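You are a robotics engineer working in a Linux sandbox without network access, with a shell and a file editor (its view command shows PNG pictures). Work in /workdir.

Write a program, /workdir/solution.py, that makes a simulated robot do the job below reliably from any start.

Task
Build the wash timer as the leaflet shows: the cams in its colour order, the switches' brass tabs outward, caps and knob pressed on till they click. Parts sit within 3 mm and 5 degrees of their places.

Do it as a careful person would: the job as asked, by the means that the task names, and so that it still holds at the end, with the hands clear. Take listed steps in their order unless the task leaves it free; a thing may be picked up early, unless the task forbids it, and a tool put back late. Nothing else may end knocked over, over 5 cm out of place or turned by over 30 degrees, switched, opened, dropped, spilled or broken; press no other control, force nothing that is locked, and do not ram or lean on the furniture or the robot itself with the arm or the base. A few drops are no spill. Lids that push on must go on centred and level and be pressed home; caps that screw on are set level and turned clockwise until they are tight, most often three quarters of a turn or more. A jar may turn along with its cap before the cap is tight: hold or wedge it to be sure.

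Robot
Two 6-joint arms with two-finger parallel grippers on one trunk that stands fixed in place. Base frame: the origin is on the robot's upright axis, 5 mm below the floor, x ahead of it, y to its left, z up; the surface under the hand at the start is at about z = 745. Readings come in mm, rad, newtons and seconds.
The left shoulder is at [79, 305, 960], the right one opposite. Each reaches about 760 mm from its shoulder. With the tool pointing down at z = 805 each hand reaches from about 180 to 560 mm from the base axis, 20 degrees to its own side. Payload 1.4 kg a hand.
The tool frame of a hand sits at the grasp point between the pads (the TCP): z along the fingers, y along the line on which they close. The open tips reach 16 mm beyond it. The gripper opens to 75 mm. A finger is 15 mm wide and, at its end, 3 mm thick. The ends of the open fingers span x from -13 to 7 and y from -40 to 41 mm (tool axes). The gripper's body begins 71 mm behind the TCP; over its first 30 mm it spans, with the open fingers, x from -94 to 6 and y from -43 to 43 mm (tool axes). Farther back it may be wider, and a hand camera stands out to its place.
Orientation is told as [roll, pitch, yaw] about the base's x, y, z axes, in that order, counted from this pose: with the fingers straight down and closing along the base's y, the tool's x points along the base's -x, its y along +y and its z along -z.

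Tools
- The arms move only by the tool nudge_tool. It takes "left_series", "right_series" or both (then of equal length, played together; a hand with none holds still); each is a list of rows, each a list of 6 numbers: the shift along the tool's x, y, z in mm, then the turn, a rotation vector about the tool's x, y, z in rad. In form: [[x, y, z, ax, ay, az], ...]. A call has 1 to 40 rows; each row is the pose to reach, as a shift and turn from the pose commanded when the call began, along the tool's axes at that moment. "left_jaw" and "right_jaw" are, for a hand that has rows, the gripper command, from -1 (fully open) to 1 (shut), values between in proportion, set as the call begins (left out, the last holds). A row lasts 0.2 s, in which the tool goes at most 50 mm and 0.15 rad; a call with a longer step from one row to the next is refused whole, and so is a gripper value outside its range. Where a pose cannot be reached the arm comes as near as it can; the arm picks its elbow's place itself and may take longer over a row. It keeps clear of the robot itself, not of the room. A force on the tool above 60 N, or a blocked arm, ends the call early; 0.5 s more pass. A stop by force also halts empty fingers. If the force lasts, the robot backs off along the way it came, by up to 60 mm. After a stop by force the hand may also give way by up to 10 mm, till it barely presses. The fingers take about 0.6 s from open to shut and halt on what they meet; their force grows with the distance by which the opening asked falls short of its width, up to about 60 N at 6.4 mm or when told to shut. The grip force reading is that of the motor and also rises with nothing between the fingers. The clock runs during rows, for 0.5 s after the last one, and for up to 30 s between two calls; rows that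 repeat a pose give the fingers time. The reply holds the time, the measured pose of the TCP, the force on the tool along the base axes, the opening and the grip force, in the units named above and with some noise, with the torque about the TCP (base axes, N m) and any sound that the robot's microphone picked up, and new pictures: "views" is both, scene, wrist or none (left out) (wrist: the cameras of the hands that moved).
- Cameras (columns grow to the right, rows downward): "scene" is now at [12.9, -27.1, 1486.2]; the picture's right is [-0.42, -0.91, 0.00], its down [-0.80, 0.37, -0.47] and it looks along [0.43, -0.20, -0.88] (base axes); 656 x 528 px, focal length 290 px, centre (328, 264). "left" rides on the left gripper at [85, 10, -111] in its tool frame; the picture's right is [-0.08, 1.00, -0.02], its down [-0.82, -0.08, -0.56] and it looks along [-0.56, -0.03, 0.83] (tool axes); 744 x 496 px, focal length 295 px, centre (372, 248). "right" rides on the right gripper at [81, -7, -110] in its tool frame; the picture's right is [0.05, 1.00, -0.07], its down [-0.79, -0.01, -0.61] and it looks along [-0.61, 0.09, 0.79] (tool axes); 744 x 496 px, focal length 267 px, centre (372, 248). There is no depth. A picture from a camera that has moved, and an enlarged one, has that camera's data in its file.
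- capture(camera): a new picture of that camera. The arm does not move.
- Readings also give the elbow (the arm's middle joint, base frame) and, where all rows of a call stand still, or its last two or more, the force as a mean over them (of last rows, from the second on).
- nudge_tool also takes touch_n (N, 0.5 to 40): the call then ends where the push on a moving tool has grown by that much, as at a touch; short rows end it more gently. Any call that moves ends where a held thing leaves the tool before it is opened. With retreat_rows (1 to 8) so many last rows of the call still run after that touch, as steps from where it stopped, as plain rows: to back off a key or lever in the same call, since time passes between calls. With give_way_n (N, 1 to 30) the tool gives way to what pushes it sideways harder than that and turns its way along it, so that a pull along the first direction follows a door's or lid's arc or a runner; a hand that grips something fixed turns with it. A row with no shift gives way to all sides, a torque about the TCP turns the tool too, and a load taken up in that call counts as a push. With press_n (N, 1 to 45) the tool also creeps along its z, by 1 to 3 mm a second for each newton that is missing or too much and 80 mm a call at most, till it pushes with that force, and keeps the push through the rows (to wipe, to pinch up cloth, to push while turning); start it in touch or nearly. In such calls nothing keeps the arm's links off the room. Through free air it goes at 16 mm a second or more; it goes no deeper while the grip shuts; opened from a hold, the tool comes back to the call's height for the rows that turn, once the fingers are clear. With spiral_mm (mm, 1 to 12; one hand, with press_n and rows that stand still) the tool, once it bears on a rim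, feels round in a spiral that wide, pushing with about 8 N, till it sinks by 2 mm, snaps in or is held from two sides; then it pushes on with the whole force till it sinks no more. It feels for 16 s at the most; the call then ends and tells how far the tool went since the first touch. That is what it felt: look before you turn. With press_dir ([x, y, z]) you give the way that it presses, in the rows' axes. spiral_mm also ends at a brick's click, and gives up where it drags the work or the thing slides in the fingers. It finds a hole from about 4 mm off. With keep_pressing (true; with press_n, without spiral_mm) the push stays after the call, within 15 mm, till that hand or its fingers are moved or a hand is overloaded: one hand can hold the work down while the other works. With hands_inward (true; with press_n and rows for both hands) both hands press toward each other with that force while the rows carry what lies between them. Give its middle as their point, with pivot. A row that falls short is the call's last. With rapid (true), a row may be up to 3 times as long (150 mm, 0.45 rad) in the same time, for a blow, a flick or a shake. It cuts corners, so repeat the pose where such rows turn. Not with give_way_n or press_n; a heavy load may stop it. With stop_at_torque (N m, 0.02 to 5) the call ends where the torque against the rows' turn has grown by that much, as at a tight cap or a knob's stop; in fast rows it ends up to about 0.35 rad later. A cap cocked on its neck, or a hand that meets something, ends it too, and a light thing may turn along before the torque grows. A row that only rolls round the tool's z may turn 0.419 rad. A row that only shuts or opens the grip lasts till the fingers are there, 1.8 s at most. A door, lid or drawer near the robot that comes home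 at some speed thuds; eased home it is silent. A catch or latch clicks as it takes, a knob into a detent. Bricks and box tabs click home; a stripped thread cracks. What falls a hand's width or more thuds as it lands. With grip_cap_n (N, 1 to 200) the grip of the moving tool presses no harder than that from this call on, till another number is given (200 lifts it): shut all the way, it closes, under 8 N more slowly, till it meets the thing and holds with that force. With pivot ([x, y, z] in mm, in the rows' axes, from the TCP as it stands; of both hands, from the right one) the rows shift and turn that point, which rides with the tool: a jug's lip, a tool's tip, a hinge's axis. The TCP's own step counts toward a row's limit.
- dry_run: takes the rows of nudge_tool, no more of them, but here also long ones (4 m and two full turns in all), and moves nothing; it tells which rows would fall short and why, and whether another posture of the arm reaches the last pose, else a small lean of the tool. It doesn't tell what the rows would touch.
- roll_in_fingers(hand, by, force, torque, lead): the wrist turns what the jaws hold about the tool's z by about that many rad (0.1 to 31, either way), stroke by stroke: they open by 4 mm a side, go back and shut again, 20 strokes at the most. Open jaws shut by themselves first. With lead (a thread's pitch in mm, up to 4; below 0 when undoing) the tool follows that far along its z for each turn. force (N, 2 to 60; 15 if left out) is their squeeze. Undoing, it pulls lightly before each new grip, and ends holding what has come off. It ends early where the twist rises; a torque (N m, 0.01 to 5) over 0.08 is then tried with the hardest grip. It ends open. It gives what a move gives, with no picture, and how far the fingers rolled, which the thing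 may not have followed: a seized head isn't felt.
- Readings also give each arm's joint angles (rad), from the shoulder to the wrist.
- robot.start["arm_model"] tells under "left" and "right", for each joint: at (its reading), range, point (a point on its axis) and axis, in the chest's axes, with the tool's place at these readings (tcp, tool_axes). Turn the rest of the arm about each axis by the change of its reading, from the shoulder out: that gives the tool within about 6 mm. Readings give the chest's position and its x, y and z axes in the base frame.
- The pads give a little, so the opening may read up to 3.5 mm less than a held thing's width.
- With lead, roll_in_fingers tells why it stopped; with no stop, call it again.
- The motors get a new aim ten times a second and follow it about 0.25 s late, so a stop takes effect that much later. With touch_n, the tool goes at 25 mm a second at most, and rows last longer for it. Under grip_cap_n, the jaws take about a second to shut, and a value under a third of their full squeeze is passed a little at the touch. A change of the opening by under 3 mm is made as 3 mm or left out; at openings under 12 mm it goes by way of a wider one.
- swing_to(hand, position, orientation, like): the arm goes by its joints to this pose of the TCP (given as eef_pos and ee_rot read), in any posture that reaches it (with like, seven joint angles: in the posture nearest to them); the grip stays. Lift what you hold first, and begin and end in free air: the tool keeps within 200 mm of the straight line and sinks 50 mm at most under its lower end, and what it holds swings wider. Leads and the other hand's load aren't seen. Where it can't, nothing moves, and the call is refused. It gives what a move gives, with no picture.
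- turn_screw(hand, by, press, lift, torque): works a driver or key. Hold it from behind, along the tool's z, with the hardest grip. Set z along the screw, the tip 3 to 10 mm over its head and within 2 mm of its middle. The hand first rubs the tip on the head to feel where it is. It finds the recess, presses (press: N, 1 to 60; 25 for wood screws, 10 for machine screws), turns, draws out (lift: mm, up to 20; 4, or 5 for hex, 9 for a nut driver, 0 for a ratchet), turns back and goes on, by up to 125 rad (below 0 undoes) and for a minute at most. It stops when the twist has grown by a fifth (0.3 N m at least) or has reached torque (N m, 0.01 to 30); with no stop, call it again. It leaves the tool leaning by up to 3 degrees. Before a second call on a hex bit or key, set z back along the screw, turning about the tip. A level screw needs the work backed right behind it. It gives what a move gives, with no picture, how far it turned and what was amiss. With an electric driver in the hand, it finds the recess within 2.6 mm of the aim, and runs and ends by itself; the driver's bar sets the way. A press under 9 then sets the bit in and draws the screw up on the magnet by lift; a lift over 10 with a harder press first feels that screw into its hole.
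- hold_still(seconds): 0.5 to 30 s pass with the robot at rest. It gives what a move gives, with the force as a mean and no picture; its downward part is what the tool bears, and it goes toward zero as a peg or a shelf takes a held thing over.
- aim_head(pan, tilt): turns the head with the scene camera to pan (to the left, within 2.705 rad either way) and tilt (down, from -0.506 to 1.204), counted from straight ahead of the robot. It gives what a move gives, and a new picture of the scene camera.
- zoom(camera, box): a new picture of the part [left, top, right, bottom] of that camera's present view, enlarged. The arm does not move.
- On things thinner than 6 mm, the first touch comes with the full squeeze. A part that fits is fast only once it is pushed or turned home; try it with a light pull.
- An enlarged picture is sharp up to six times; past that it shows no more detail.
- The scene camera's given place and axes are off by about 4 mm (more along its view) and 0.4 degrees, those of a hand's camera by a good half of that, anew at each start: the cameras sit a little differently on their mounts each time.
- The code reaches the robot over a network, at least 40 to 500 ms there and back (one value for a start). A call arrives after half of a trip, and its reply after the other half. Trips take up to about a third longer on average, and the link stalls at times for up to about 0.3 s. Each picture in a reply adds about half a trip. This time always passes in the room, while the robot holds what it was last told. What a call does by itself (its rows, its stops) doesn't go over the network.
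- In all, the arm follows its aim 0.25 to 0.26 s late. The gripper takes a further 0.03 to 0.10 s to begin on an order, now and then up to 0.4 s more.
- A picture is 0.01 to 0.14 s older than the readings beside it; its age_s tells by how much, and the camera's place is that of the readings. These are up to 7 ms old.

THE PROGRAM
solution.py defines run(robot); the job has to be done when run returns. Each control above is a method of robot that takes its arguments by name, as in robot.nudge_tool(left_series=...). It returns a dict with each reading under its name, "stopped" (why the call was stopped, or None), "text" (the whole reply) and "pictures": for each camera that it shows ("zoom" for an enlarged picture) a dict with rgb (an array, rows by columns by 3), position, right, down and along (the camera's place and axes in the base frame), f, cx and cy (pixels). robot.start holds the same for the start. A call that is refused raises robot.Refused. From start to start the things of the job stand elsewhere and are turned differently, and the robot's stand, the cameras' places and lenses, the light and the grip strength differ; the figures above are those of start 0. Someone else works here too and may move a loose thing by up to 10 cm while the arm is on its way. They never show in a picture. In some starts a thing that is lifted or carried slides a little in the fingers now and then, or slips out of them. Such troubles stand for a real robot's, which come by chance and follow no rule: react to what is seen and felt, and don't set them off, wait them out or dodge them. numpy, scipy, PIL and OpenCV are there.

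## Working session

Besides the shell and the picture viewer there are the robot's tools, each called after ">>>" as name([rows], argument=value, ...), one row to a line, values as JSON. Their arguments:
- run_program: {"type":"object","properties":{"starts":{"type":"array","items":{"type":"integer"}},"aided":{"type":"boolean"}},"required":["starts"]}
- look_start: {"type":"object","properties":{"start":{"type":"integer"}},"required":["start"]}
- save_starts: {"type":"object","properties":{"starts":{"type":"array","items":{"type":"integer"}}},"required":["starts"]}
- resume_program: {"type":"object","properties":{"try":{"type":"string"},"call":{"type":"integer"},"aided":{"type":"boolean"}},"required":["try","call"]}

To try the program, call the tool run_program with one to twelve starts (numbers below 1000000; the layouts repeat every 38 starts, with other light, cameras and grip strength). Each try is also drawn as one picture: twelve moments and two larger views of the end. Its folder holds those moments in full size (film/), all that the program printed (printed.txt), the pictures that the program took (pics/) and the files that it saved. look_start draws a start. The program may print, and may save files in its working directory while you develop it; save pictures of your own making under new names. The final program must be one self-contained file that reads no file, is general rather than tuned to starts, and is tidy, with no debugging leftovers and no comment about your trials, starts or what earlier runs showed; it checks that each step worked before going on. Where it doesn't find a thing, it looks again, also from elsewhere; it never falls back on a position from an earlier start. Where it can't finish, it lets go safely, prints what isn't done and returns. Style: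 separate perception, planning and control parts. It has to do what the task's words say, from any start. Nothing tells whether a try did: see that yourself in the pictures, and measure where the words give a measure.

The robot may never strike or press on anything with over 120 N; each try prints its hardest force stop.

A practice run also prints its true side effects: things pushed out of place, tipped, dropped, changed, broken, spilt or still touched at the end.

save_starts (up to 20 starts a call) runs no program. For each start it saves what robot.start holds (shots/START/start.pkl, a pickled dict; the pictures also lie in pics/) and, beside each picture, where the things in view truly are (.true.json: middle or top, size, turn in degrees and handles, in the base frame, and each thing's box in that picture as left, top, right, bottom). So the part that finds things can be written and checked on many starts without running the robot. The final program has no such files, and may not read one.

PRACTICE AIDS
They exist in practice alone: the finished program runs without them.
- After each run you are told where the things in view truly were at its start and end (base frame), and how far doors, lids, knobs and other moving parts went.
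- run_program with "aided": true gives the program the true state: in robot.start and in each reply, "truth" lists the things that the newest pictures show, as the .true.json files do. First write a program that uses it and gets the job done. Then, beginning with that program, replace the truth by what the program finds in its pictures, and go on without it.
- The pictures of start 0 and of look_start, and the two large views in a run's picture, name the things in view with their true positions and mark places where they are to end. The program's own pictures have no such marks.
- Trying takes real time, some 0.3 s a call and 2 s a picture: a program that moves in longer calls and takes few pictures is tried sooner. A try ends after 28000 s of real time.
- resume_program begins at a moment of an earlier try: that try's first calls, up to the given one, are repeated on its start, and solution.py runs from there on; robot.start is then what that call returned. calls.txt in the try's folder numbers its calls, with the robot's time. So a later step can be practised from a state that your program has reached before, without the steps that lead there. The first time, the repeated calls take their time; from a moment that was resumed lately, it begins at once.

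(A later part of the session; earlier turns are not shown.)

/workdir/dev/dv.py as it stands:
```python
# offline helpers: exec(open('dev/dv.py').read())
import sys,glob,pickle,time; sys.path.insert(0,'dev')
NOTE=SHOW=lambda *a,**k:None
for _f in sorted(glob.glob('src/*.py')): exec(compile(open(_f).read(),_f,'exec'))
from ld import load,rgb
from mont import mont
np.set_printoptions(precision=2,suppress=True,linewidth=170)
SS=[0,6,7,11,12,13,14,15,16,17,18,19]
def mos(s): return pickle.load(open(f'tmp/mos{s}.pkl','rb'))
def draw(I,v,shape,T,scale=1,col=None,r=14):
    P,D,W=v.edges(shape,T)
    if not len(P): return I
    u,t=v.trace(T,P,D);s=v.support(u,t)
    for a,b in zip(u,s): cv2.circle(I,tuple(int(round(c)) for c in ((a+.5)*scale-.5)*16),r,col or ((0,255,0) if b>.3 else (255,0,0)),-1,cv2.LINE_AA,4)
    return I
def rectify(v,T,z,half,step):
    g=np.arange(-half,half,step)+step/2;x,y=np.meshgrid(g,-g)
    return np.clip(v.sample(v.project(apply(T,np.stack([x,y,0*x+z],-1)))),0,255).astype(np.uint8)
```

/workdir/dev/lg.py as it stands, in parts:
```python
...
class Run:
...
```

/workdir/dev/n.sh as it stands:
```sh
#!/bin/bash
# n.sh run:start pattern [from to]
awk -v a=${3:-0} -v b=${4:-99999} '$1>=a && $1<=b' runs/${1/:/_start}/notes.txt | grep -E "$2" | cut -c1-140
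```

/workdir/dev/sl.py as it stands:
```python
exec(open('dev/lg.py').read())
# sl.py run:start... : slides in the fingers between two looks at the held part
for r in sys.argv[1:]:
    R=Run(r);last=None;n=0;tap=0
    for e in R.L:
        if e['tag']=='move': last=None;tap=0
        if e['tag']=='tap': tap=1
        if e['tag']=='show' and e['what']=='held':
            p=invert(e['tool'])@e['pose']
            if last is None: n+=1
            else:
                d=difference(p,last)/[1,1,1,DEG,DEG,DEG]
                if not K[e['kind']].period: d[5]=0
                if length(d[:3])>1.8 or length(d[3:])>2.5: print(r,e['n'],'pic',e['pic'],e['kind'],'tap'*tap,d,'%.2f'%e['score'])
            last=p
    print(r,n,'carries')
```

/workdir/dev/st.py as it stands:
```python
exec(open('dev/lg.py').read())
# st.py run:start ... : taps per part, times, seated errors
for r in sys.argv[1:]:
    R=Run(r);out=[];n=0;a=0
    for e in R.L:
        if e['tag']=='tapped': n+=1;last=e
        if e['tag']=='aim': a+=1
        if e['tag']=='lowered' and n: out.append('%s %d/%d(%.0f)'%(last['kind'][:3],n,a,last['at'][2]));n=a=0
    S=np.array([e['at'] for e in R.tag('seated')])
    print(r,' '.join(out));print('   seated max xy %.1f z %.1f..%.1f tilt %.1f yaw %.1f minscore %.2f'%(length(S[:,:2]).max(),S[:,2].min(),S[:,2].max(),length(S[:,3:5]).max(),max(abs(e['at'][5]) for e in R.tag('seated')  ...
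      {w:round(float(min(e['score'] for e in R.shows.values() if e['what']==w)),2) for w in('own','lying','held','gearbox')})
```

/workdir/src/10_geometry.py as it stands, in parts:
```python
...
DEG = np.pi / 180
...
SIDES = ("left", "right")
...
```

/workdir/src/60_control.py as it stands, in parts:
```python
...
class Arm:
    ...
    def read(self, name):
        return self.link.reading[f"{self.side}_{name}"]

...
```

>>> run_program(starts=[1,2,3,4,5,6,7,8,9,10,11,12])

```text
start 1: the program ran to its end; ended at 755 s after 538 calls; force stops 0; side effects: none; picture: runs/014_start1/film.png
truly, at the start (base frame, mm): timer gearbox middle [401.0, -236.0, 808.0], turned -12.0 degrees; ratchet wheel middle [439.0, -83.0, 754.0], turned -43.0 degrees; red cam middle [445.0, -4.0, 754.0], turned 62.0 degrees; switch block middle [189.0, -617.0, 750.0], turned -22.0 degrees; white cam middle [361.0, -70.0, 754.0], turned -151.0 degrees; switch block middle [305.0, -602.0, 754.0], turned -42.0 degrees; blue cam middle [290.0, 9.0, 750.0], turned 15.0 degrees; switch block middle [309.0, -504.0, 754.0], turned -74.0 degrees; yellow cam middle [567.0, -19.0, 754.0], turned -115.0 degrees; switch block middle [362.0, -545.0, 754.0], turned 33.0 degrees; green cam middle [451.0, 175.0, 750.0], turned -74.0 degrees; switch block middle [204.0, -488.0, 750.0], turned 147.0 degrees; orange cam middle [507.0, 17.0, 754.0], turned 131.0 degrees; switch block middle [376.0, -610.0, 754.0], turned -56.0 degrees; pillar middle [439.0, -485.0, 779.0], turned 171.0 degrees; pillar middle [358.0, -478.0, 779.0], turned -83.0 degrees
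truly, at the end (base frame, mm): timer gearbox middle [401.0, -236.0, 808.0], turned -12.0 degrees; ratchet wheel middle [401.0, -235.0, 788.0], turned -12.0 degrees; red cam middle [401.0, -236.0, 796.0], turned -12.0 degrees; white cam middle [400.0, -236.0, 804.0], turned -12.0 degrees; blue cam middle [401.0, -236.0, 812.0], turned -12.0 degrees; switch block middle [449.0, -246.0, 828.0], turned -13.0 degrees; yellow cam middle [400.0, -235.0, 820.0], turned -13.0 degrees; green cam middle [400.0, -236.0, 828.0], turned -12.0 degrees; switch block middle [204.0, -488.0, 750.0], turned 147.0 degrees; orange cam middle [511.0, 21.0, 754.0], turned 131.0 degrees; pillar middle [439.0, -486.0, 779.0], turned 172.0 degrees; pillar middle [358.0, -480.0, 779.0], turned -82.0 degrees; bridge plate middle [478.0, -604.0, 754.0], turned 83.0 degrees; programme dial middle [544.0, 154.0, 750.0], turned -2.0 degrees; retaining cap middle [417.0, -542.0, 757.0], turned 150.0 degrees; retaining cap middle [430.0, -618.0, 757.0], turned 112.0 degrees
68 trouble what=the ratchet wheel is not where it was
458 trouble what=the switch is out of reach
473 trouble what=the switch is out of reach
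486 trouble what=the switch is out of reach
499 trouble what=the switch is out of reach
512 trouble what=the switch is out of reach
525 trouble what=the switch is out of reach
538 trouble what=the switch is out of reach
Stopped: the switch is out of reach. Not fitted: switch, orange cam, pillar, pillar, bridge, cap, cap, dial, knob.
calls [538, 289] wall 1247 cpu 96 sim 714.8

start 2: the program ran to its end; ended at 1595 s after 857 calls; force stops 0; side effects: none; picture: runs/014_start2/film.png
truly, at the start (base frame, mm): timer gearbox middle [379.0, -160.0, 799.0], turned -13.0 degrees; ratchet wheel middle [383.0, 107.0, 745.0], turned -29.0 degrees; red cam middle [287.0, 140.0, 741.0], turned -72.0 degrees; switch block middle [288.0, -478.0, 741.0], turned 20.0 degrees; white cam middle [556.0, 151.0, 745.0], turned 166.0 degrees; switch block middle [294.0, -343.0, 741.0], turned 58.0 degrees; blue cam middle [502.0, 330.0, 741.0], turned 36.0 degrees; switch block middle [462.0, -340.0, 745.0], turned -81.0 degrees; yellow cam middle [368.0, 241.0, 745.0], turned -51.0 degrees; switch block middle [396.0, -367.0, 745.0], turned 4.0 degrees; green cam middle [577.0, 251.0, 745.0], turned 153.0 degrees; switch block middle [447.0, -393.0, 745.0], turned 106.0 degrees; orange cam middle [408.0, 332.0, 741.0], turned 101.0 degrees; switch block middle [424.0, -470.0, 745.0], turned -160.0 degrees; pillar middle [502.0, -317.0, 770.0], turned 50.0 degrees; pillar middle [420.0, -303.0, 770.0], turned 80.0 degrees
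truly, at the end (base frame, mm): timer gearbox middle [379.0, -160.0, 799.0], turned -13.0 degrees; ratchet wheel middle [379.0, -161.0, 779.0], turned -13.0 degrees; red cam middle [379.0, -160.0, 787.0], turned -13.0 degrees; white cam middle [379.0, -160.0, 795.0], turned -13.0 degrees; blue cam middle [380.0, -160.0, 803.0], turned -12.0 degrees; switch block middle [428.0, -172.0, 827.0], turned -14.0 degrees; yellow cam middle [379.0, -161.0, 811.0], turned -13.0 degrees; switch block middle [428.0, -171.0, 803.0], turned -13.0 degrees; switch block middle [428.0, -172.0, 819.0], turned -13.0 degrees; orange cam middle [380.0, -161.0, 827.0], turned -13.0 degrees; pillar middle [465.0, -180.0, 804.0], turned 38.0 degrees; pillar middle [294.0, -140.0, 804.0], turned 171.0 degrees; bridge plate middle [380.0, -161.0, 837.0], turned -13.0 degrees; programme dial middle [380.0, -160.0, 845.0], turned -13.0 degrees; retaining cap middle [465.0, -181.0, 848.0], turned -9.0 degrees; retaining cap middle [294.0, -140.0, 848.0], turned -98.0 degrees
156 trouble what=the switch is not where it was
The wash timer is built.
calls [857, 363] wall 2616 cpu 107 sim 1589.4

start 3: the program ran to its end; ended at 1481 s after 827 calls; force stops 0; side effects: none; picture: runs/014_start3/film.png
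truly, at the start (base frame, mm): timer gearbox middle [408.0, -123.0, 796.0], turned 104.0 degrees; ratchet wheel middle [474.0, 49.0, 742.0], turned 96.0 degrees; red cam middle [550.0, 156.0, 742.0], turned -58.0 degrees; switch block middle [386.0, -540.0, 738.0], turned 44.0 degrees; white cam middle [281.0, 143.0, 738.0], turned 59.0 degrees; switch block middle [463.0, -478.0, 742.0], turned -134.0 degrees; blue cam middle [338.0, 297.0, 738.0], turned -51.0 degrees; switch block middle [521.0, -388.0, 742.0], turned 148.0 degrees; yellow cam middle [368.0, 64.0, 742.0], turned 44.0 degrees; switch block middle [367.0, -439.0, 738.0], turned -151.0 degrees; green cam middle [265.0, 275.0, 738.0], turned 114.0 degrees; switch block middle [546.0, -447.0, 742.0], turned 100.0 degrees; orange cam middle [428.0, 136.0, 742.0], turned -153.0 degrees; switch block middle [536.0, -513.0, 742.0], turned -85.0 degrees; pillar middle [551.0, -311.0, 767.0], turned -1.0 degrees; pillar middle [484.0, -311.0, 767.0], turned -40.0 degrees
truly, at the end (base frame, mm): timer gearbox middle [408.0, -123.0, 796.0], turned 104.0 degrees; ratchet wheel middle [407.0, -123.0, 776.0], turned 104.0 degrees; switch block middle [396.0, -75.0, 784.0], turned 104.0 degrees; white cam middle [408.0, -123.0, 792.0], turned 104.0 degrees; switch block middle [396.0, -74.0, 816.0], turned 104.0 degrees; blue cam middle [408.0, -123.0, 800.0], turned 104.0 degrees; switch block middle [396.0, -74.0, 808.0], turned 104.0 degrees; yellow cam middle [408.0, -123.0, 808.0], turned 104.0 degrees; switch block middle [395.0, -74.0, 800.0], turned 104.0 degrees; green cam middle [407.0, -123.0, 816.0], turned 104.0 degrees; switch block middle [396.0, -74.0, 824.0], turned 104.0 degrees; orange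 cam middle [407.0, -123.0, 824.0], turned 105.0 degrees; switch block middle [395.0, -74.0, 792.0], turned 104.0 degrees; pillar middle [430.0, -208.0, 801.0], turned 103.0 degrees; pillar middle [386.0, -37.0, 801.0], turned 65.0 degrees; bridge plate middle [408.0, -123.0, 834.0], turned -76.0 degrees
500 trouble what=the orange cam is not where it was
The wash timer is built.
calls [827, 349] wall 2540 cpu 91 sim 1476.1

start 4: the program ran to its end; ended at 541 s after 262 calls; force stops 0; side effects: none; picture: runs/014_start4/film.png
truly, at the start (base frame, mm): timer gearbox middle [520.0, -23.0, 800.0], turned -62.0 degrees; ratchet wheel middle [566.0, 187.0, 746.0], turned -176.0 degrees; red cam middle [606.0, 274.0, 746.0], turned 32.0 degrees; switch block middle [383.0, -274.0, 746.0], turned -44.0 degrees; white cam middle [679.0, 181.0, 746.0], turned -31.0 degrees; switch block middle [305.0, -229.0, 742.0], turned 3.0 degrees; blue cam middle [713.0, 302.0, 746.0], turned -149.0 degrees; switch block middle [352.0, -384.0, 746.0], turned -45.0 degrees; yellow cam middle [508.0, 205.0, 746.0], turned 90.0 degrees; switch block middle [466.0, -287.0, 746.0], turned -115.0 degrees; green cam middle [423.0, 271.0, 742.0], turned -94.0 degrees; switch block middle [433.0, -332.0, 746.0], turned -153.0 degrees; orange cam middle [575.0, 369.0, 746.0], turned -54.0 degrees; switch block middle [422.0, -408.0, 746.0], turned -156.0 degrees; pillar middle [445.0, -204.0, 771.0], turned -159.0 degrees; bridge plate middle [565.0, -318.0, 746.0], turned 77.0 degrees
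truly, at the end (base frame, mm): timer gearbox middle [520.0, -23.0, 800.0], turned -62.0 degrees; ratchet wheel middle [542.0, 266.0, 746.0], turned 175.0 degrees; red cam middle [606.0, 275.0, 746.0], turned 31.0 degrees; switch block middle [383.0, -274.0, 746.0], turned -44.0 degrees; white cam middle [679.0, 182.0, 746.0], turned -31.0 degrees; switch block middle [305.0, -229.0, 742.0], turned 3.0 degrees; blue cam middle [713.0, 303.0, 746.0], turned -149.0 degrees; switch block middle [352.0, -384.0, 746.0], turned -45.0 degrees; yellow cam middle [507.0, 205.0, 746.0], turned 87.0 degrees; switch block middle [466.0, -287.0, 746.0], turned -115.0 degrees; green cam middle [423.0, 271.0, 742.0], turned -94.0 degrees; switch block middle [433.0, -332.0, 746.0], turned -153.0 degrees; orange cam middle [575.0, 370.0, 746.0], turned -54.0 degrees; switch block middle [422.0, -408.0, 746.0], turned -156.0 degrees; pillar middle [532.0, -208.0, 771.0], turned 140.0 degrees; pillar middle [445.0, -204.0, 771.0], turned -159.0 degrees
Stopped: no way was found for the ratchet wheel. Not fitted: ratchet wheel, switch, red cam, switch, white cam, switch, blue cam, switch, yellow cam, switch, green cam, switch, orange cam, pillar, pillar, bridge, cap, cap, dial, knob.
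calls [262, 85] wall 881 cpu 90 sim 540.7

start 5: the program ran to its end; ended at 776 s after 364 calls; force stops 0; side effects: none; picture: runs/014_start5/film.png
truly, at the start (base frame, mm): timer gearbox middle [538.0, -38.0, 804.0], turned -77.0 degrees; ratchet wheel middle [398.0, 250.0, 750.0], turned -55.0 degrees; red cam middle [306.0, 230.0, 746.0], turned -32.0 degrees; switch block middle [506.0, -300.0, 750.0], turned 108.0 degrees; white cam middle [395.0, 376.0, 746.0], turned -147.0 degrees; switch block middle [545.0, -359.0, 750.0], turned -29.0 degrees; blue cam middle [544.0, 327.0, 750.0], turned -9.0 degrees; switch block middle [442.0, -416.0, 746.0], turned 177.0 degrees; yellow cam middle [406.0, 154.0, 750.0], turned -174.0 degrees; switch block middle [433.0, -336.0, 746.0], turned 159.0 degrees; green cam middle [476.0, 235.0, 750.0], turned 124.0 degrees; switch block middle [682.0, -368.0, 750.0], turned -177.0 degrees; orange cam middle [473.0, 150.0, 750.0], turned 37.0 degrees; switch block middle [579.0, -281.0, 750.0], turned 163.0 degrees; pillar middle [626.0, -238.0, 775.0], turned -50.0 degrees; pillar middle [577.0, -225.0, 775.0], turned -111.0 degrees
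truly, at the end (base frame, mm): timer gearbox middle [538.0, -38.0, 804.0], turned -77.0 degrees; ratchet wheel middle [451.0, 301.0, 750.0], turned -4.0 degrees; red cam middle [306.0, 230.0, 746.0], turned -32.0 degrees; switch block middle [506.0, -300.0, 750.0], turned 108.0 degrees; white cam middle [395.0, 376.0, 746.0], turned -147.0 degrees; switch block middle [545.0, -359.0, 750.0], turned -29.0 degrees; blue cam middle [544.0, 327.0, 750.0], turned -9.0 degrees; switch block middle [442.0, -416.0, 746.0], turned 177.0 degrees; yellow cam middle [406.0, 153.0, 750.0], turned -174.0 degrees; switch block middle [433.0, -336.0, 746.0], turned 159.0 degrees; green cam middle [476.0, 235.0, 750.0], turned 124.0 degrees; switch block middle [682.0, -368.0, 750.0], turned -177.0 degrees; orange cam middle [473.0, 149.0, 750.0], turned 37.0 degrees; switch block middle [579.0, -281.0, 750.0], turned 163.0 degrees; pillar middle [626.0, -238.0, 775.0], turned -50.0 degrees; pillar middle [577.0, -225.0, 775.0], turned -111.0 degrees
Stopped: no way was found for the ratchet wheel. Not fitted: ratchet wheel, switch, red cam, switch, white cam, switch, blue cam, switch, yellow cam, switch, green cam, switch, orange cam, pillar, pillar, bridge, cap, cap, dial, knob.
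calls [364, 109] wall 1369 cpu 214 sim 775.7

start 6: the program ran to its end; ended at 1556 s after 884 calls; force stops 0; side effects: none; picture: runs/014_start6/film.png
truly, at the start (base frame, mm): timer gearbox middle [485.0, -183.0, 810.0], turned -74.0 degrees; ratchet wheel middle [441.0, 156.0, 756.0], turned 30.0 degrees; red cam middle [514.0, 175.0, 756.0], turned -101.0 degrees; switch block middle [339.0, -417.0, 752.0], turned 114.0 degrees; white cam middle [349.0, 148.0, 752.0], turned -162.0 degrees; switch block middle [462.0, -499.0, 756.0], turned -173.0 degrees; blue cam middle [603.0, 280.0, 752.0], turned -56.0 degrees; switch block middle [356.0, -537.0, 752.0], turned -163.0 degrees; yellow cam middle [613.0, 127.0, 756.0], turned -174.0 degrees; switch block middle [524.0, -426.0, 756.0], turned 131.0 degrees; green cam middle [437.0, 27.0, 756.0], turned -79.0 degrees; switch block middle [528.0, -495.0, 756.0], turned 82.0 degrees; orange cam middle [471.0, 265.0, 752.0], turned 87.0 degrees; switch block middle [474.0, -559.0, 756.0], turned 141.0 degrees; pillar middle [529.0, -360.0, 781.0], turned -142.0 degrees; pillar middle [472.0, -365.0, 781.0], turned -123.0 degrees
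truly, at the end (base frame, mm): timer gearbox middle [485.0, -183.0, 810.0], turned -74.0 degrees; ratchet wheel middle [485.0, -183.0, 790.0], turned -76.0 degrees; red cam middle [485.0, -183.0, 798.0], turned -75.0 degrees; white cam middle [485.0, -182.0, 806.0], turned -74.0 degrees; blue cam middle [485.0, -183.0, 814.0], turned -74.0 degrees; green cam middle [485.0, -183.0, 830.0], turned -74.0 degrees; orange cam middle [485.0, -183.0, 838.0], turned -74.0 degrees; pillar middle [509.0, -267.0, 815.0], turned 157.0 degrees; pillar middle [462.0, -98.0, 815.0], turned -107.0 degrees; bridge plate middle [485.0, -184.0, 848.0], turned -74.0 degrees; programme dial middle [485.0, -183.0, 856.0], turned -75.0 degrees; retaining cap middle [461.0, -98.0, 859.0], turned 87.0 degrees; timer knob middle [485.0, -183.0, 869.0], turned 149.0 degrees
The wash timer is built.
calls [884, 355] wall 2611 cpu 93 sim 1551.5

start 7: the program ran to its end; ended at 1614 s after 940 calls; force stops 0; side effects: none; picture: runs/014_start7/film.png
truly, at the start (base frame, mm): timer gearbox middle [491.0, -61.0, 811.0], turned -141.0 degrees; ratchet wheel middle [555.0, 190.0, 757.0], turned 167.0 degrees; red cam middle [457.0, 180.0, 757.0], turned -48.0 degrees; switch block middle [443.0, -373.0, 757.0], turned 45.0 degrees; white cam middle [313.0, 200.0, 753.0], turned -90.0 degrees; switch block middle [469.0, -428.0, 757.0], turned 37.0 degrees; blue cam middle [299.0, 271.0, 753.0], turned -73.0 degrees; switch block middle [535.0, -386.0, 757.0], turned -175.0 degrees; yellow cam middle [384.0, 113.0, 757.0], turned 86.0 degrees; switch block middle [501.0, -340.0, 757.0], turned 110.0 degrees; green cam middle [475.0, 122.0, 757.0], turned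 127.0 degrees; switch block middle [384.0, -441.0, 753.0], turned 149.0 degrees; orange cam middle [578.0, 260.0, 757.0], turned -97.0 degrees; switch block middle [549.0, -460.0, 757.0], turned 13.0 degrees; pillar middle [550.0, -252.0, 782.0], turned 84.0 degrees; pillar middle [487.0, -277.0, 782.0], turned 144.0 degrees
truly, at the end (base frame, mm): timer gearbox middle [491.0, -61.0, 811.0], turned -141.0 degrees; ratchet wheel middle [492.0, -61.0, 791.0], turned -141.0 degrees; red cam middle [491.0, -61.0, 799.0], turned -140.0 degrees; switch block middle [453.0, -93.0, 823.0], turned -141.0 degrees; white cam middle [491.0, -61.0, 807.0], turned -140.0 degrees; switch block middle [452.0, -93.0, 831.0], turned -141.0 degrees; blue cam middle [491.0, -60.0, 815.0], turned -140.0 degrees; switch block middle [453.0, -93.0, 807.0], turned -141.0 degrees; yellow cam middle [492.0, -61.0, 823.0], turned -141.0 degrees; switch block middle [453.0, -93.0, 799.0], turned -141.0 degrees; green cam middle [492.0, -61.0, 831.0], turned -140.0 degrees; switch block middle [453.0, -93.0, 839.0], turned -141.0 degrees; pillar middle [423.0, -116.0, 816.0], turned 125.0 degrees; pillar middle [560.0, -4.0, 816.0], turned 171.0 degrees; bridge plate middle [492.0, -61.0, 849.0], turned -141.0 degrees; programme dial middle [492.0, -61.0, 857.0], turned -141.0 degrees
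741 trouble what=the cap is not where it was
The wash timer is built.
calls [940, 388] wall 2808 cpu 109 sim 1610.3

start 8: the program ran to its end; ended at 769 s after 359 calls; force stops 0; side effects: none; picture: runs/014_start8/film.png
truly, at the start (base frame, mm): timer gearbox middle [555.0, -96.0, 807.0], turned -18.0 degrees; ratchet wheel middle [568.0, 125.0, 753.0], turned 106.0 degrees; switch block middle [481.0, -360.0, 753.0], turned -141.0 degrees; white cam middle [477.0, 127.0, 753.0], turned 50.0 degrees; switch block middle [471.0, -479.0, 753.0], turned -172.0 degrees; blue cam middle [487.0, 296.0, 753.0], turned -163.0 degrees; switch block middle [395.0, -339.0, 749.0], turned 71.0 degrees; yellow cam middle [566.0, 192.0, 753.0], turned -161.0 degrees; switch block middle [546.0, -356.0, 753.0], turned -116.0 degrees; green cam middle [666.0, 281.0, 753.0], turned -9.0 degrees; switch block middle [543.0, -426.0, 753.0], turned -150.0 degrees; orange cam middle [556.0, 363.0, 749.0], turned -87.0 degrees; switch block middle [390.0, -471.0, 749.0], turned -65.0 degrees; pillar middle [561.0, -282.0, 778.0], turned 123.0 degrees; pillar middle [521.0, -309.0, 778.0], turned -41.0 degrees; bridge plate middle [666.0, -378.0, 753.0], turned 95.0 degrees
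truly, at the end (base frame, mm): timer gearbox middle [555.0, -96.0, 807.0], turned -18.0 degrees; ratchet wheel middle [534.0, 133.0, 753.0], turned 104.0 degrees; red cam middle [590.0, 270.0, 753.0], turned -87.0 degrees; switch block middle [481.0, -360.0, 753.0], turned -141.0 degrees; white cam middle [477.0, 126.0, 753.0], turned 50.0 degrees; switch block middle [471.0, -479.0, 753.0], turned -172.0 degrees; blue cam middle [487.0, 295.0, 753.0], turned -163.0 degrees; switch block middle [395.0, -339.0, 749.0], turned 71.0 degrees; yellow cam middle [566.0, 191.0, 753.0], turned -161.0 degrees; switch block middle [546.0, -356.0, 753.0], turned -116.0 degrees; green cam middle [666.0, 280.0, 753.0], turned -9.0 degrees; switch block middle [543.0, -426.0, 753.0], turned -150.0 degrees; orange cam middle [556.0, 363.0, 749.0], turned -87.0 degrees; switch block middle [390.0, -471.0, 749.0], turned -65.0 degrees; pillar middle [561.0, -282.0, 778.0], turned 123.0 degrees; pillar middle [521.0, -309.0, 778.0], turned -41.0 degrees
Stopped: no way was found for the ratchet wheel. Not fitted: ratchet wheel, switch, red cam, switch, white cam, switch, blue cam, switch, yellow cam, switch, green cam, switch, orange cam, pillar, pillar, bridge, cap, cap, dial, knob.
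calls [359, 107] wall 1334 cpu 208 sim 769.3

start 9: the program ran to its end; ended at 1346 s after 850 calls; force stops 0; side effects: none; picture: runs/014_start9/film.png
truly, at the start (base frame, mm): timer gearbox middle [426.0, -125.0, 807.0], turned 165.0 degrees; ratchet wheel middle [470.0, 215.0, 753.0], turned 16.0 degrees; red cam middle [495.0, 323.0, 749.0], turned -12.0 degrees; switch block middle [361.0, -376.0, 749.0], turned 63.0 degrees; white cam middle [312.0, 293.0, 749.0], turned 74.0 degrees; switch block middle [452.0, -384.0, 753.0], turned -174.0 degrees; blue cam middle [525.0, 153.0, 753.0], turned -160.0 degrees; switch block middle [365.0, -446.0, 749.0], turned 105.0 degrees; yellow cam middle [446.0, 146.0, 753.0], turned -26.0 degrees; switch block middle [542.0, -378.0, 753.0], turned -158.0 degrees; green cam middle [302.0, 132.0, 749.0], turned -33.0 degrees; switch block middle [543.0, -436.0, 753.0], turned 179.0 degrees; orange cam middle [394.0, 38.0, 753.0], turned -54.0 degrees; switch block middle [548.0, -497.0, 753.0], turned -133.0 degrees; pillar middle [548.0, -293.0, 778.0], turned -11.0 degrees; pillar middle [517.0, -311.0, 778.0], turned 26.0 degrees
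truly, at the end (base frame, mm): timer gearbox middle [425.0, -125.0, 807.0], turned 166.0 degrees; ratchet wheel middle [425.0, -125.0, 787.0], turned 166.0 degrees; red cam middle [425.0, -125.0, 795.0], turned 166.0 degrees; white cam middle [425.0, -125.0, 803.0], turned 166.0 degrees; yellow cam middle [425.0, -126.0, 819.0], turned 165.0 degrees; green cam middle [425.0, -125.0, 827.0], turned 166.0 degrees; orange cam middle [425.0, -125.0, 835.0], turned 166.0 degrees; switch block middle [376.0, -113.0, 835.0], turned 167.0 degrees; pillar middle [510.0, -147.0, 812.0], turned 5.0 degrees; pillar middle [339.0, -103.0, 812.0], turned 130.0 degrees; bridge plate middle [425.0, -125.0, 845.0], turned 166.0 degrees; programme dial middle [425.0, -125.0, 853.0], turned 166.0 degrees; retaining cap middle [340.0, -103.0, 856.0], turned -58.0 degrees; retaining cap middle [510.0, -147.0, 856.0], turned 134.0 degrees; timer knob middle [425.0, -125.0, 866.0], turned -86.0 degrees
237 trouble what=the white cam is not where it was
741 trouble what=the fingers missed the dial
The wash timer is built.
calls [850, 364] wall 2434 cpu 95 sim 1344.5

start 10: the program ran to its end; ended at 1848 s after 1073 calls; force stops 0; side effects: none; picture: runs/014_start10/film.png
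truly, at the start (base frame, mm): timer gearbox middle [454.0, -30.0, 798.0], turned 44.0 degrees; ratchet wheel middle [440.0, 326.0, 744.0], turned 139.0 degrees; red cam middle [574.0, 260.0, 744.0], turned 51.0 degrees; switch block middle [441.0, -315.0, 740.0], turned 98.0 degrees; white cam middle [439.0, 392.0, 740.0], turned 48.0 degrees; switch block middle [539.0, -304.0, 744.0], turned -168.0 degrees; blue cam middle [505.0, 237.0, 744.0], turned -171.0 degrees; switch block middle [574.0, -429.0, 744.0], turned -30.0 degrees; yellow cam middle [500.0, 163.0, 744.0], turned -4.0 degrees; switch block middle [589.0, -294.0, 744.0], turned -79.0 degrees; green cam middle [270.0, 299.0, 740.0], turned -138.0 degrees; switch block middle [607.0, -354.0, 744.0], turned 120.0 degrees; orange cam middle [320.0, 171.0, 740.0], turned 17.0 degrees; switch block middle [458.0, -379.0, 740.0], turned -169.0 degrees; pillar middle [608.0, -214.0, 769.0], turned 7.0 degrees; pillar middle [565.0, -259.0, 769.0], turned 171.0 degrees
truly, at the end (base frame, mm): timer gearbox middle [454.0, -30.0, 798.0], turned 44.0 degrees; ratchet wheel middle [454.0, -29.0, 778.0], turned 45.0 degrees; red cam middle [454.0, -29.0, 786.0], turned 45.0 degrees; switch block middle [490.0, 5.0, 786.0], turned 45.0 degrees; white cam middle [454.0, -30.0, 794.0], turned 44.0 degrees; switch block middle [490.0, 5.0, 826.0], turned 44.0 degrees; blue cam middle [454.0, -30.0, 802.0], turned 45.0 degrees; switch block middle [490.0, 5.0, 794.0], turned 45.0 degrees; yellow cam middle [454.0, -29.0, 810.0], turned 44.0 degrees; switch block middle [490.0, 5.0, 810.0], turned 44.0 degrees; green cam middle [454.0, -30.0, 818.0], turned 45.0 degrees; switch block middle [490.0, 5.0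, 818.0], turned 45.0 degrees; orange cam middle [454.0, -30.0, 826.0], turned 45.0 degrees; pillar middle [391.0, -91.0, 803.0], turned 41.0 degrees; pillar middle [517.0, 32.0, 803.0], turned 123.0 degrees; bridge plate middle [454.0, -29.0, 836.0], turned -136.0 degrees
70 trouble what=the left arm stopped short: stopped in row 6 (left hand): the held thing left the tool; the co
70 trouble what=(freeing) the ratchet wheel has slipped out
198 trouble what=the right arm stopped short: row 7 (row 7: joint 5 at its end (1 is at the shoulder); short b
The wash timer is built.
calls [1073, 452] wall 3067 cpu 140 sim 1844.5

start 11: the program ran to its end; ended at 1602 s after 951 calls; force stops 0; side effects: none; picture: runs/014_start11/film.png
truly, at the start (base frame, mm): timer gearbox middle [476.0, 58.0, 793.0], turned 114.0 degrees; ratchet wheel middle [480.0, 396.0, 739.0], turned -106.0 degrees; red cam middle [436.0, 278.0, 739.0], turned 113.0 degrees; switch block middle [471.0, -185.0, 739.0], turned 43.0 degrees; white cam middle [493.0, 535.0, 735.0], turned 149.0 degrees; switch block middle [486.0, -254.0, 739.0], turned -126.0 degrees; blue cam middle [300.0, 484.0, 735.0], turned 3.0 degrees; switch block middle [372.0, -210.0, 735.0], turned -32.0 degrees; yellow cam middle [567.0, 366.0, 739.0], turned 47.0 degrees; switch block middle [528.0, -164.0, 739.0], turned 113.0 degrees; switch block middle [582.0, -231.0, 739.0], turned 65.0 degrees; orange cam middle [320.0, 325.0, 735.0], turned -85.0 degrees; switch block middle [548.0, -290.0, 739.0], turned 45.0 degrees; pillar middle [587.0, -116.0, 764.0], turned 102.0 degrees; pillar middle [502.0, -119.0, 764.0], turned -151.0 degrees; bridge plate middle [659.0, -181.0, 739.0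], turned 98.0 degrees
truly, at the end (base frame, mm): timer gearbox middle [476.0, 58.0, 793.0], turned 114.0 degrees; ratchet wheel middle [475.0, 58.0, 773.0], turned 114.0 degrees; red cam middle [476.0, 57.0, 781.0], turned 114.0 degrees; switch block middle [455.0, 103.0, 789.0], turned 115.0 degrees; white cam middle [475.0, 57.0, 789.0], turned 114.0 degrees; switch block middle [455.0, 103.0, 797.0], turned 115.0 degrees; blue cam middle [475.0, 58.0, 797.0], turned 115.0 degrees; switch block middle [455.0, 103.0, 781.0], turned 115.0 degrees; yellow cam middle [476.0, 57.0, 805.0], turned 114.0 degrees; switch block middle [454.0, 103.0, 805.0], turned 115.0 degrees; switch block middle [455.0, 103.0, 813.0], turned 115.0 degrees; orange cam middle [475.0, 58.0, 821.0], turned 115.0 degrees; switch block middle [454.0, 104.0, 821.0], turned 114.0 degrees; pillar middle [512.0, -23.0, 798.0], turned 113.0 degrees; pillar middle [440.0, 138.0, 798.0], turned 139.0 degrees; bridge plate middle [476.0, 57.0, 831.0], turned 114.0 degrees
428 trouble what=the switch is not where it was
The wash timer is built.
calls [951, 390] wall 2610 cpu 129 sim 1600.3

start 12: the program ran to its end; ended at 1647 s after 975 calls; force stops 0; side effects: none; picture: runs/014_start12/film.png
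truly, at the start (base frame, mm): timer gearbox middle [479.0, 179.0, 801.0], turned 133.0 degrees; ratchet wheel middle [528.0, 328.0, 747.0], turned -94.0 degrees; red cam middle [683.0, 476.0, 747.0], turned 124.0 degrees; switch block middle [380.0, -51.0, 747.0], turned -82.0 degrees; white cam middle [634.0, 391.0, 747.0], turned 177.0 degrees; switch block middle [376.0, -129.0, 747.0], turned -44.0 degrees; blue cam middle [400.0, 438.0, 743.0], turned -11.0 degrees; switch block middle [370.0, -219.0, 747.0], turned 76.0 degrees; yellow cam middle [462.0, 374.0, 747.0], turned -69.0 degrees; switch block middle [458.0, -98.0, 747.0], turned 120.0 degrees; switch block middle [423.0, -169.0, 747.0], turned -60.0 degrees; orange cam middle [514.0, 465.0, 747.0], turned 99.0 degrees; switch block middle [493.0, -164.0, 747.0], turned 157.0 degrees; pillar middle [484.0, -46.0, 772.0], turned -133.0 degrees; pillar middle [459.0, -24.0, 772.0], turned 100.0 degrees; bridge plate middle [548.0, -156.0, 747.0], turned 82.0 degrees
truly, at the end (base frame, mm): timer gearbox middle [479.0, 179.0, 801.0], turned 133.0 degrees; ratchet wheel middle [479.0, 179.0, 781.0], turned 133.0 degrees; red cam middle [479.0, 179.0, 789.0], turned 133.0 degrees; switch block middle [444.0, 215.0, 829.0], turned 133.0 degrees; white cam middle [479.0, 179.0, 797.0], turned 133.0 degrees; blue cam middle [479.0, 179.0, 805.0], turned 132.0 degrees; yellow cam middle [478.0, 179.0, 813.0], turned 132.0 degrees; switch block middle [445.0, 216.0, 821.0], turned 133.0 degrees; orange cam middle [478.0, 179.0, 829.0], turned 133.0 degrees; switch block middle [444.0, 215.0, 805.0], turned 133.0 degrees; pillar middle [538.0, 114.0, 806.0], turned -105.0 degrees; pillar middle [419.0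, 243.0, 806.0], turned 100.0 degrees; bridge plate middle [479.0, 178.0, 839.0], turned 132.0 degrees; programme dial middle [479.0, 179.0, 847.0], turned 133.0 degrees; retaining cap middle [538.0, 114.0, 851.0], turned 32.0 degrees; retaining cap middle [419.0, 243.0, 851.0], turned 167.0 degrees
157 trouble what=something holds the left arm up
The wash timer is built.
calls [975, 394] wall 2760 cpu 126 sim 1644.3
```

```bash
cd /workdir; dev/n.sh 014:4 'move' 60 100; dev/n.sh 014:5 'move' 60 90; dev/n.sh 014:9 '.' 733 741;  dev/n.sh 014:10 'move|TEXT|trouble|taken|survey' 60 100; grep -E '^(19[0-9]) ' runs/014_start10/notes.txt | cut -c1-330; dev/n.sh 014:12 '.' 148 157; for s in 2 3 6 7 9 10 11 12; do grep survey runs/014_start$s/notes.txt | sed -n '1p;$p' | cut -c1-90; done
```

```text
63 unmoved score=0.93 d=[-0.01 -0.03 -0.05 -0.00 -0.00 0.00]
63 move kind=ratchet wheel side=left cost=0.00 drag=[0.00 0.00 8.00]
65 move kind=ratchet wheel side=left cost=0.00 drag=[0.00 0.00 8.00]
78 move kind=ratchet wheel side=left cost=0.00 drag=[0.00 0.00 8.00]
93 move kind=ratchet wheel side=left cost=0.00 drag=[0.00 0.00 8.00]
63 unmoved score=0.93 d=[-0.05 0.00 0.08 -0.00 -0.00 0.00]
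63 move kind=ratchet wheel side=left cost=0.08 drag=[0.00 0.00 8.00]
74 move kind=ratchet wheel side=left cost=0.07 drag=[0.00 0.00 8.00]
86 move kind=ratchet wheel side=left cost=0.01 drag=[0.00 0.00 8.00]
734   (lying pic 308 score 0.99)
734 seen2 d=[1.59 0.88 0.03 0.11 -0.15 5.76] miss=[3.54 3.96 -6.33 -0.89 1.18 5.87]
739 down miss=[8.95 8.76 -9.04 0.38 -0.11 0.04]
741 trouble what=the fingers missed the dial
63 unmoved score=0.93 d=[-0.06 -0.00 0.09 -0.00 -0.00 0.00]
63 move kind=ratchet wheel side=left cost=0.75 tilt=0.00 stop=False
70 TEXT stopped in row 6 (left hand): the held thing left the tool; the commanded pose is now the measured one
70 trouble what=the left arm stopped short: stopped in row 6 (left hand): the held thing left the tool; the commanded pose is now the measur
70 trouble what=(freeing) the ratchet wheel has slipped out
86 survey g=0.93 n=20 of=20 trays=[629.3 -317.2 15.5 481.8 229.2 19.5] low=[(0.67, 'ratchet wheel')]
86 move kind=ratchet wheel side=left cost=1.75 tilt=0.00 stop=False
94 taken w=47.30 d=[-1.17 -0.22 -1.25 -0.24 0.03 0.01]
191   (gearbox pic 100 score 0.87)
191 aim miss=[-13.6 27.2 -4.14 -44.3 -22.7 5.21] left=[-3.50 30.0 39.3 5.21] trim=[-5.01 -15.6 -1.04]
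193   (gearbox pic 101 score 0.87)
193 aim miss=[-11.2 9.41 -46.6 -58.3 -23.2 -3.73] left=[0.52 12.6 29.5 -3.73] trim=[-6.31 -6.29 18.3]
195   (gearbox pic 102 score 0.88)
195 aim miss=[-8.41 4.81 -76.3 -64.1 -33.7 4.07] left=[1.65 7.40 29.7 4.07] trim=[-8.04 -9.67 0.54]
197   (gearbox pic 103 score 0.80)
197 aim miss=[-12.2 6.98 -113.6 -72.3 -30.9 -6.08] left=[-7.99 8.01 116.1 -6.08] trim=[-30.6 -7.83 143.9]
198 TEXT right hand out of reach, approached as far as the arm can: row 7 (row 7: joint 5 at its end (1 is at the shoulder); short by 5.0 mm and 0.07 rad)
198 trouble what=the right arm stopped short: row 7 (row 7: joint 5 at its end (1 is at the shoulder); short by 5.0 mm and 0.07 rad)
150   (lying pic 70 score 0.99)
150 seen d=[-1.82 0.23 -1.39 0.51 0.26 0.32]
152   (lying pic 71 score 0.99)
152 seen2 d=[0.01 1.18 0.35 -0.12 -0.03 0.18] miss=[0.22 0.44 -0.39 -0.25 0.18 0.07]
153 down miss=[0.82 0.49 0.27 0.01 -0.09 0.17]
156   (held pic 72 score 1.00)
156 taken w=41.70 d=[-0.05 -0.03 0.55 0.25 0.10 0.16]
157 trouble what=something holds the left arm up
17 survey g=0.93 n=20 of=20 trays=[469.5 -397.6 -5.59 471.0 164.8 -1.59] low=[(0.69, 'ratc
857 survey g=0.90 n=0 of=0 trays=[469.4 -386.1 -6.59 471.0 165.8 -1.59] low=[]
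17 survey g=0.93 n=20 of=20 trays=[555.5 -398.9 14.4 454.2 148.9 8.43] low=[(0.75, 'ratche
827 survey g=0.89 n=0 of=0 trays=[549.7 -401.4 16.4 458.4 154.2 8.43] low=[]
17 survey g=0.93 n=20 of=20 trays=[536.3 -452.4 7.90 510.0 107.1 0.90] low=[(0.75, 'ratche
884 survey g=0.95 n=0 of=0 trays=[536.4 -453.7 7.90 514.0 104.0 -0.10] low=[]
17 survey g=0.96 n=20 of=20 trays=[546.7 -372.3 18.6 492.0 187.6 -2.35] low=[(0.69, 'ratch
940 survey g=0.92 n=0 of=0 trays=[522.5 -381.1 26.6 504.0 189.6 -2.35] low=[]
17 survey g=0.90 n=20 of=20 trays=[550.4 -409.4 9.43 463.1 142.0 6.43] low=[(0.67, 'white 
850 survey g=0.89 n=0 of=0 trays=[553.3 -419.2 9.43 464.1 170.8 4.43] low=[]
17 survey g=0.93 n=20 of=20 trays=[629.3 -317.2 15.5 481.8 229.2 19.5] low=[(0.67, 'ratche
1073 survey g=0.80 n=0 of=0 trays=[628.3 -317.0 15.5 482.3 229.6 19.5] low=[]
17 survey g=0.95 n=20 of=20 trays=[568.6 -189.6 7.91 493.7 364.4 13.9] low=[(0.72, 'ratche
951 survey g=0.94 n=0 of=0 trays=[570.5 -190.6 7.91 494.5 365.1 13.9] low=[]
17 survey g=0.90 n=20 of=20 trays=[462.3 -136.0 -13.5 579.7 403.5 -15.5] low=[(0.68, 'ratc
975 survey g=0.89 n=0 of=0 trays=[471.2 -134.7 -12.5 580.5 402.8 -15.5] low=[]
```

```bash
cd /workdir && python3 dev/st.py 014:{2,3,6,7,9,10,11,12} | sed -E 's/ [a-z]{3} 1\/[0-9]+\(-?[0-9]+\)//g'; python3 dev/sl.py 014:{1,2,3,6,7,9,10,11,12} | grep -v carries
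```

```text
014:2 swi 2/6(-9)
   seated max xy 0.9 z -2.4..1.3 tilt 1.0 yaw 0.5 minscore 0.74 {'own': 0.8, 'lying': 0.25, 'held': 0.65, 'gearbox': 0.63}
014:3
   seated max xy 0.6 z -0.8..1.4 tilt 1.0 yaw 0.6 minscore 0.86 {'own': 0.8, 'lying': 0.11, 'held': 0.81, 'gearbox': 0.76}
014:6 swi 2/11(-6)
   seated max xy 0.7 z -2.3..0.8 tilt 0.9 yaw 0.9 minscore 0.90 {'own': 0.82, 'lying': 0.87, 'held': 0.83, 'gearbox': 0.73}
014:7 swi 2/7(-5)
   seated max xy 0.8 z -2.6..1.6 tilt 0.7 yaw 0.5 minscore 0.85 {'own': 0.78, 'lying': 0.18, 'held': 0.85, 'gearbox': 0.57}
014:9
   seated max xy 1.5 z -1.1..2.9 tilt 1.0 yaw 1.2 minscore 0.42 {'own': 0.82, 'lying': 0.27, 'held': 0.78, 'gearbox': 0.66}
014:10 swi 4/32(-5) whi 2/14(-10)
   seated max xy 0.8 z -0.9..0.9 tilt 1.0 yaw 0.7 minscore 0.85 {'own': 0.81, 'lying': 0.59, 'held': 0.79, 'gearbox': 0.58}
014:11
   seated max xy 1.5 z -1.5..1.4 tilt 0.4 yaw 1.1 minscore 0.84 {'own': 0.83, 'lying': 0.08, 'held': 0.81, 'gearbox': 0.7}
014:12 cap 2/10(-6)
   seated max xy 1.2 z -2.9..1.1 tilt 1.0 yaw 0.5 minscore 0.90 {'own': 0.81, 'lying': 0.84, 'held': 0.78, 'gearbox': 0.59}
014:1 262 pic 129 switch  [-1.27  0.03  1.52  0.21 -0.84  0.14] 0.98
014:3 627 pic 266 bridge  [ 1.21 -0.08  1.4  -0.02  0.32 -0.03] 0.94
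014:6 194 pic 86 switch  [ 0.23  0.07  3.01 -0.19 -2.35  0.  ] 0.95
014:6 335 pic 140 switch  [ 0.99 -0.15  2.1   0.03 -0.13  0.08] 0.96
014:6 493 pic 206 switch  [ 1.41 -0.11  2.96  0.02 -1.49  0.1 ] 0.93
014:9 628 pic 269 bridge  [-1.07  0.25  1.48  0.19 -0.15  0.1 ] 0.95
014:10 188 pic 98 switch tap [ 1.09 -0.01 -1.66  0.32  0.69  0.25] 0.98
014:10 400 pic 192 switch  [-0.42 -0.2   0.55 -0.14 -2.76 -0.01] 0.89
014:11 635 pic 263 pillar  [ 1.2  -0.15  1.8   0.13  1.27  0.  ] 0.99
```

```bash
cd /workdir && dev/n.sh 014:10 '.' 150 191 | grep -v '(gearbox'; cat > tmp/a.py <<'E'
exec(open('dev/lg.py').read())
for r,a,b in (('014:10',184,191),('014:12',155,158)):
    R=Run(r)
    for e in R.L:
        if a<=e['n']<=b and e['tag']=='follow': print(r,e['n'],e['rows'],'before',e['before']/DEG,'goal',e['goal']/DEG,'miss',(e['goal']-e['after'])/DEG)
        if a<=e['n']<=b and e['tag']=='call' and 'time' in e['reply']: print('   ',e['reply']['time'],[e['reply'][s+'_contact_force'] for s in SIDES])
E
python3 tmp/a.py; dev/n.sh 014:9 '.' 705 739
```

```text
150 aim miss=[-5.52 6.70 -0.51 -8.14 -3.16 0.89] left=[-5.14 6.93 1.34 0.89] trim=[0.07 -2.68 0.00]
151 tap depth=5 at=[-1.17 -11.2 -1.01]
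152 tap depth=9 at=[-1.40 -11.8 -1.35]
153   (held pic 80 score 0.98)
154 tapped kind=switch at=[-0.92 -11.7 -1.11 9.87 -3.79 -1.36] az=[-0.93 0.09]
156 aim miss=[-10.6 13.9 -8.94 -10.7 -3.49 1.76] left=[-8.09 15.3 3.97 1.76] trim=[-0.40 -5.41 0.14]
158 aim miss=[-5.39 2.88 -14.1 -15.6 -6.09 0.65] left=[-2.45 4.47 1.69 0.65] trim=[-0.13 -1.66 -0.08]
160 aim miss=[-5.38 3.17 -14.3 -17.4 -6.83 0.51] left=[-2.33 4.79 2.02 0.51] trim=[-0.20 -1.72 0.11]
162 aim miss=[-4.43 2.53 -13.9 -19.1 -7.74 0.58] left=[-1.44 4.06 1.89 0.58] trim=[-0.28 -1.43 -0.09]
164 aim miss=[-5.70 3.78 -14.2 -20.5 -8.26 0.67] left=[-2.50 5.38 2.69 0.67] trim=[-0.26 -1.98 0.04]
166 aim miss=[-5.34 4.48 -14.8 -22.2 -9.12 0.71] left=[-1.87 6.15 3.33 0.71] trim=[-0.50 -2.15 0.07]
168 aim miss=[-6.56 5.19 -17.7 -23.9 -9.84 0.89] left=[-2.46 7.10 4.16 0.89] trim=[-0.53 -2.58 0.05]
169 tap depth=5 at=[-2.41 -9.97 -0.97]
170 tap depth=9 at=[-4.07 -16.0 -3.76]
171   (held pic 89 score 0.98)
172 tapped kind=switch at=[-6.02 -17.0 -3.00 26.1 -8.63 -2.76] az=[-0.90 0.21]
174 aim miss=[-11.3 24.0 -2.86 -25.1 -11.3 3.40] left=[-7.29 25.6 15.7 3.40] trim=[-1.96 -9.45 -0.34]
176 aim miss=[-5.40 5.59 -20.4 -33.5 -13.8 -0.11] left=[-0.31 7.62 6.29 -0.11] trim=[-1.23 -2.56 1.42]
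178 aim miss=[-7.77 4.32 -26.6 -36.3 -14.6 0.66] left=[-1.89 6.58 6.24 0.66] trim=[-0.77 -2.72 0.49]
180 aim miss=[-9.49 2.66 -32.9 -39.0 -15.0 0.42] left=[-3.01 5.07 5.52 0.42] trim=[-0.32 -2.36 0.72]
182 aim miss=[-9.86 3.45 -38.3 -41.1 -15.8 0.50] left=[-2.64 6.03 6.99 0.50] trim=[-0.66 -2.79 0.91]
184 aim miss=[-9.97 2.80 -45.3 -43.7 -16.8 0.55] left=[-2.24 5.46 6.97 0.55] trim=[-0.72 -2.66 0.82]
186 aim miss=[-10.2 4.48 -51.0 -45.9 -17.7 0.71] left=[-1.84 7.24 9.81 0.71] trim=[-1.34 -3.53 1.20]
187 tap depth=5 at=[-7.03 -17.9 -12.6]
188   (held pic 98 score 0.98)
189 tapped kind=switch at=[-11.0 -22.8 -13.2 48.5 -13.1 -5.64] az=[-0.86 0.39]
191 aim miss=[-13.6 27.2 -4.14 -44.3 -22.7 5.21] left=[-3.50 30.0 39.3 5.21] trim=[-5.01 -15.6 -1.04]
    314.1 [[0.6, 6.8, 2.4], [-5.7, -0.4, 0.0]]
014:10 185 1 before [19.2  50.39 66.63 38.91 39.03 -7.09] goal [19.2  50.39 66.63 38.19 36.38 -6.27] miss [ 0.74  0.    0.   -0.55 -0.25  0.42]
    316.4 [[-0.3, 6.1, 2.8], [-10.7, -2.7, 3.8]]
014:10 187 4 before [18.46 50.39 66.63 38.74 36.63 -6.69] goal [18.46 58.14 66.63 38.74 36.63 -6.69] miss [ 1.78 -0.1   0.31  0.18  0.78  0.11]
    319.2 [[0.4, 5.2, 3.6], [6.8, 2.4, -3.7]]
014:10 190 4 before [16.68 58.25 66.31 38.56 35.85 -6.8 ] goal [16.68 55.86 66.31 38.56 35.85 -6.8 ] miss [ 0.63 -0.31  0.09 -0.43 -0.25  0.  ]
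    297.1 [[-1.3, -0.5, -4.2], [1.3, -6.0, 2.0]]
014:12 155 4 before [-16.16  71.59  49.63  16.95  90.68   1.12] goal [-16.16  69.02  48.91  20.23  90.68   1.12] miss [-0.15 -0.04  0.39 -0.06 -0.02  0.01]
    300.0 [[-6.1, -2.0, -1.3], [0.4, -5.8, 2.7]]
014:12 157 7 before [-16.01  69.06  48.52  20.29  90.7    1.11] goal [-16.01  64.98  26.47  46.44  90.7    1.11] miss [ 0.13  0.33  6.12 -2.9  -0.17 -0.16]
    306.7 [[1.0, 1.5, 2.5], [0.5, -6.9, 2.5]]
014:12 158 28 before [-16.14  64.65  20.35  49.34  90.86   1.28] goal [ 33.21  23.29 120.14  20.49  49.11 -65.91] miss [ 0.03 -0.01  0.27  0.09 -0.01 -0.01]
705   (gearbox pic 298 score 0.80)
705 aim miss=[-0.21 1.12 -10.1 0.04 0.24 0.14] left=[1.49 1.75 0.10 0.14] trim=[-0.45 -0.35 -0.09]
707   (gearbox pic 299 score 0.81)
707 aim miss=[0.10 -0.35 -10.3 -0.21 0.07 0.15] left=[1.85 0.30 0.19 0.15] trim=[-0.43 0.09 -0.17]
709   (gearbox pic 300 score 0.84)
709 aim miss=[-1.89 -0.66 -10.1 -0.44 0.48 -0.12] left=[-0.21 -0.05 -0.03 -0.12] trim=[0.07 0.00 0.13]
710 tap depth=5 at=[0.24 -1.66 -4.30]
711   (held pic 301 score 0.85)
712   (gearbox pic 302 score 0.95)
712 tapped kind=cap at=[0.47 0.27 -5.16 0.38 -0.96 0.32] az=[0.83 -0.48]
713 press f=6 at=[0.32 0.48 -2.84 -0.06 0.35 0.01] F=[3.20 1.00 8.40]
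714 press f=12 at=[-1.62 0.88 -4.27 -0.16 0.80 0.12] F=[-3.40 -2.30 12.1]
715 press f=19 at=[-2.12 1.06 -6.55 -0.13 1.05 0.12] F=[1.40 0.00 21.1]
716 press f=26 at=[-4.10 -0.29 -10.0 -0.21 1.54 0.16] F=[0.90 0.10 26.5]
717 press f=32 at=[-5.36 0.17 -14.8 -0.43 2.13 0.26] F=[-2.60 -0.80 30.3]
718 TEXT heard: snap
718 press f=38 at=[-4.83 0.73 -16.2 -0.30 2.11 0.26] F=[4.20 2.10 35.3]
719 lowered at=[0.93 -1.52 0.45 0.27 -1.17 0.48]
722   (gearbox pic 303 score 0.95)
723   (seated pic 304 score 0.91)
723 seated kind=cap score=0.91 at=[0.09 -0.16 0.45 0.11 -0.05 0.67]
723 move kind=dial side=right cost=1.91 tilt=18.00 stop=False
726   (lying pic 305 score 0.70)
726 seen d=[12.4 14.3 4.18 -0.08 -0.50 115.0]
726 move kind=dial side=right cost=1.80 tilt=18.00 stop=False
729   (lying pic 306 score 0.98)
729 seen d=[11.9 13.7 2.51 0.53 -0.03 -115.3]
729 move kind=dial side=right cost=1.96 tilt=18.00 stop=False
732   (lying pic 307 score 0.86)
732 seen d=[11.2 14.2 4.47 0.22 -0.30 -6.09]
734   (lying pic 308 score 0.99)
734 seen2 d=[1.59 0.88 0.03 0.11 -0.15 5.76] miss=[3.54 3.96 -6.33 -0.89 1.18 5.87]
739 down miss=[8.95 8.76 -9.04 0.38 -0.11 0.04]
```

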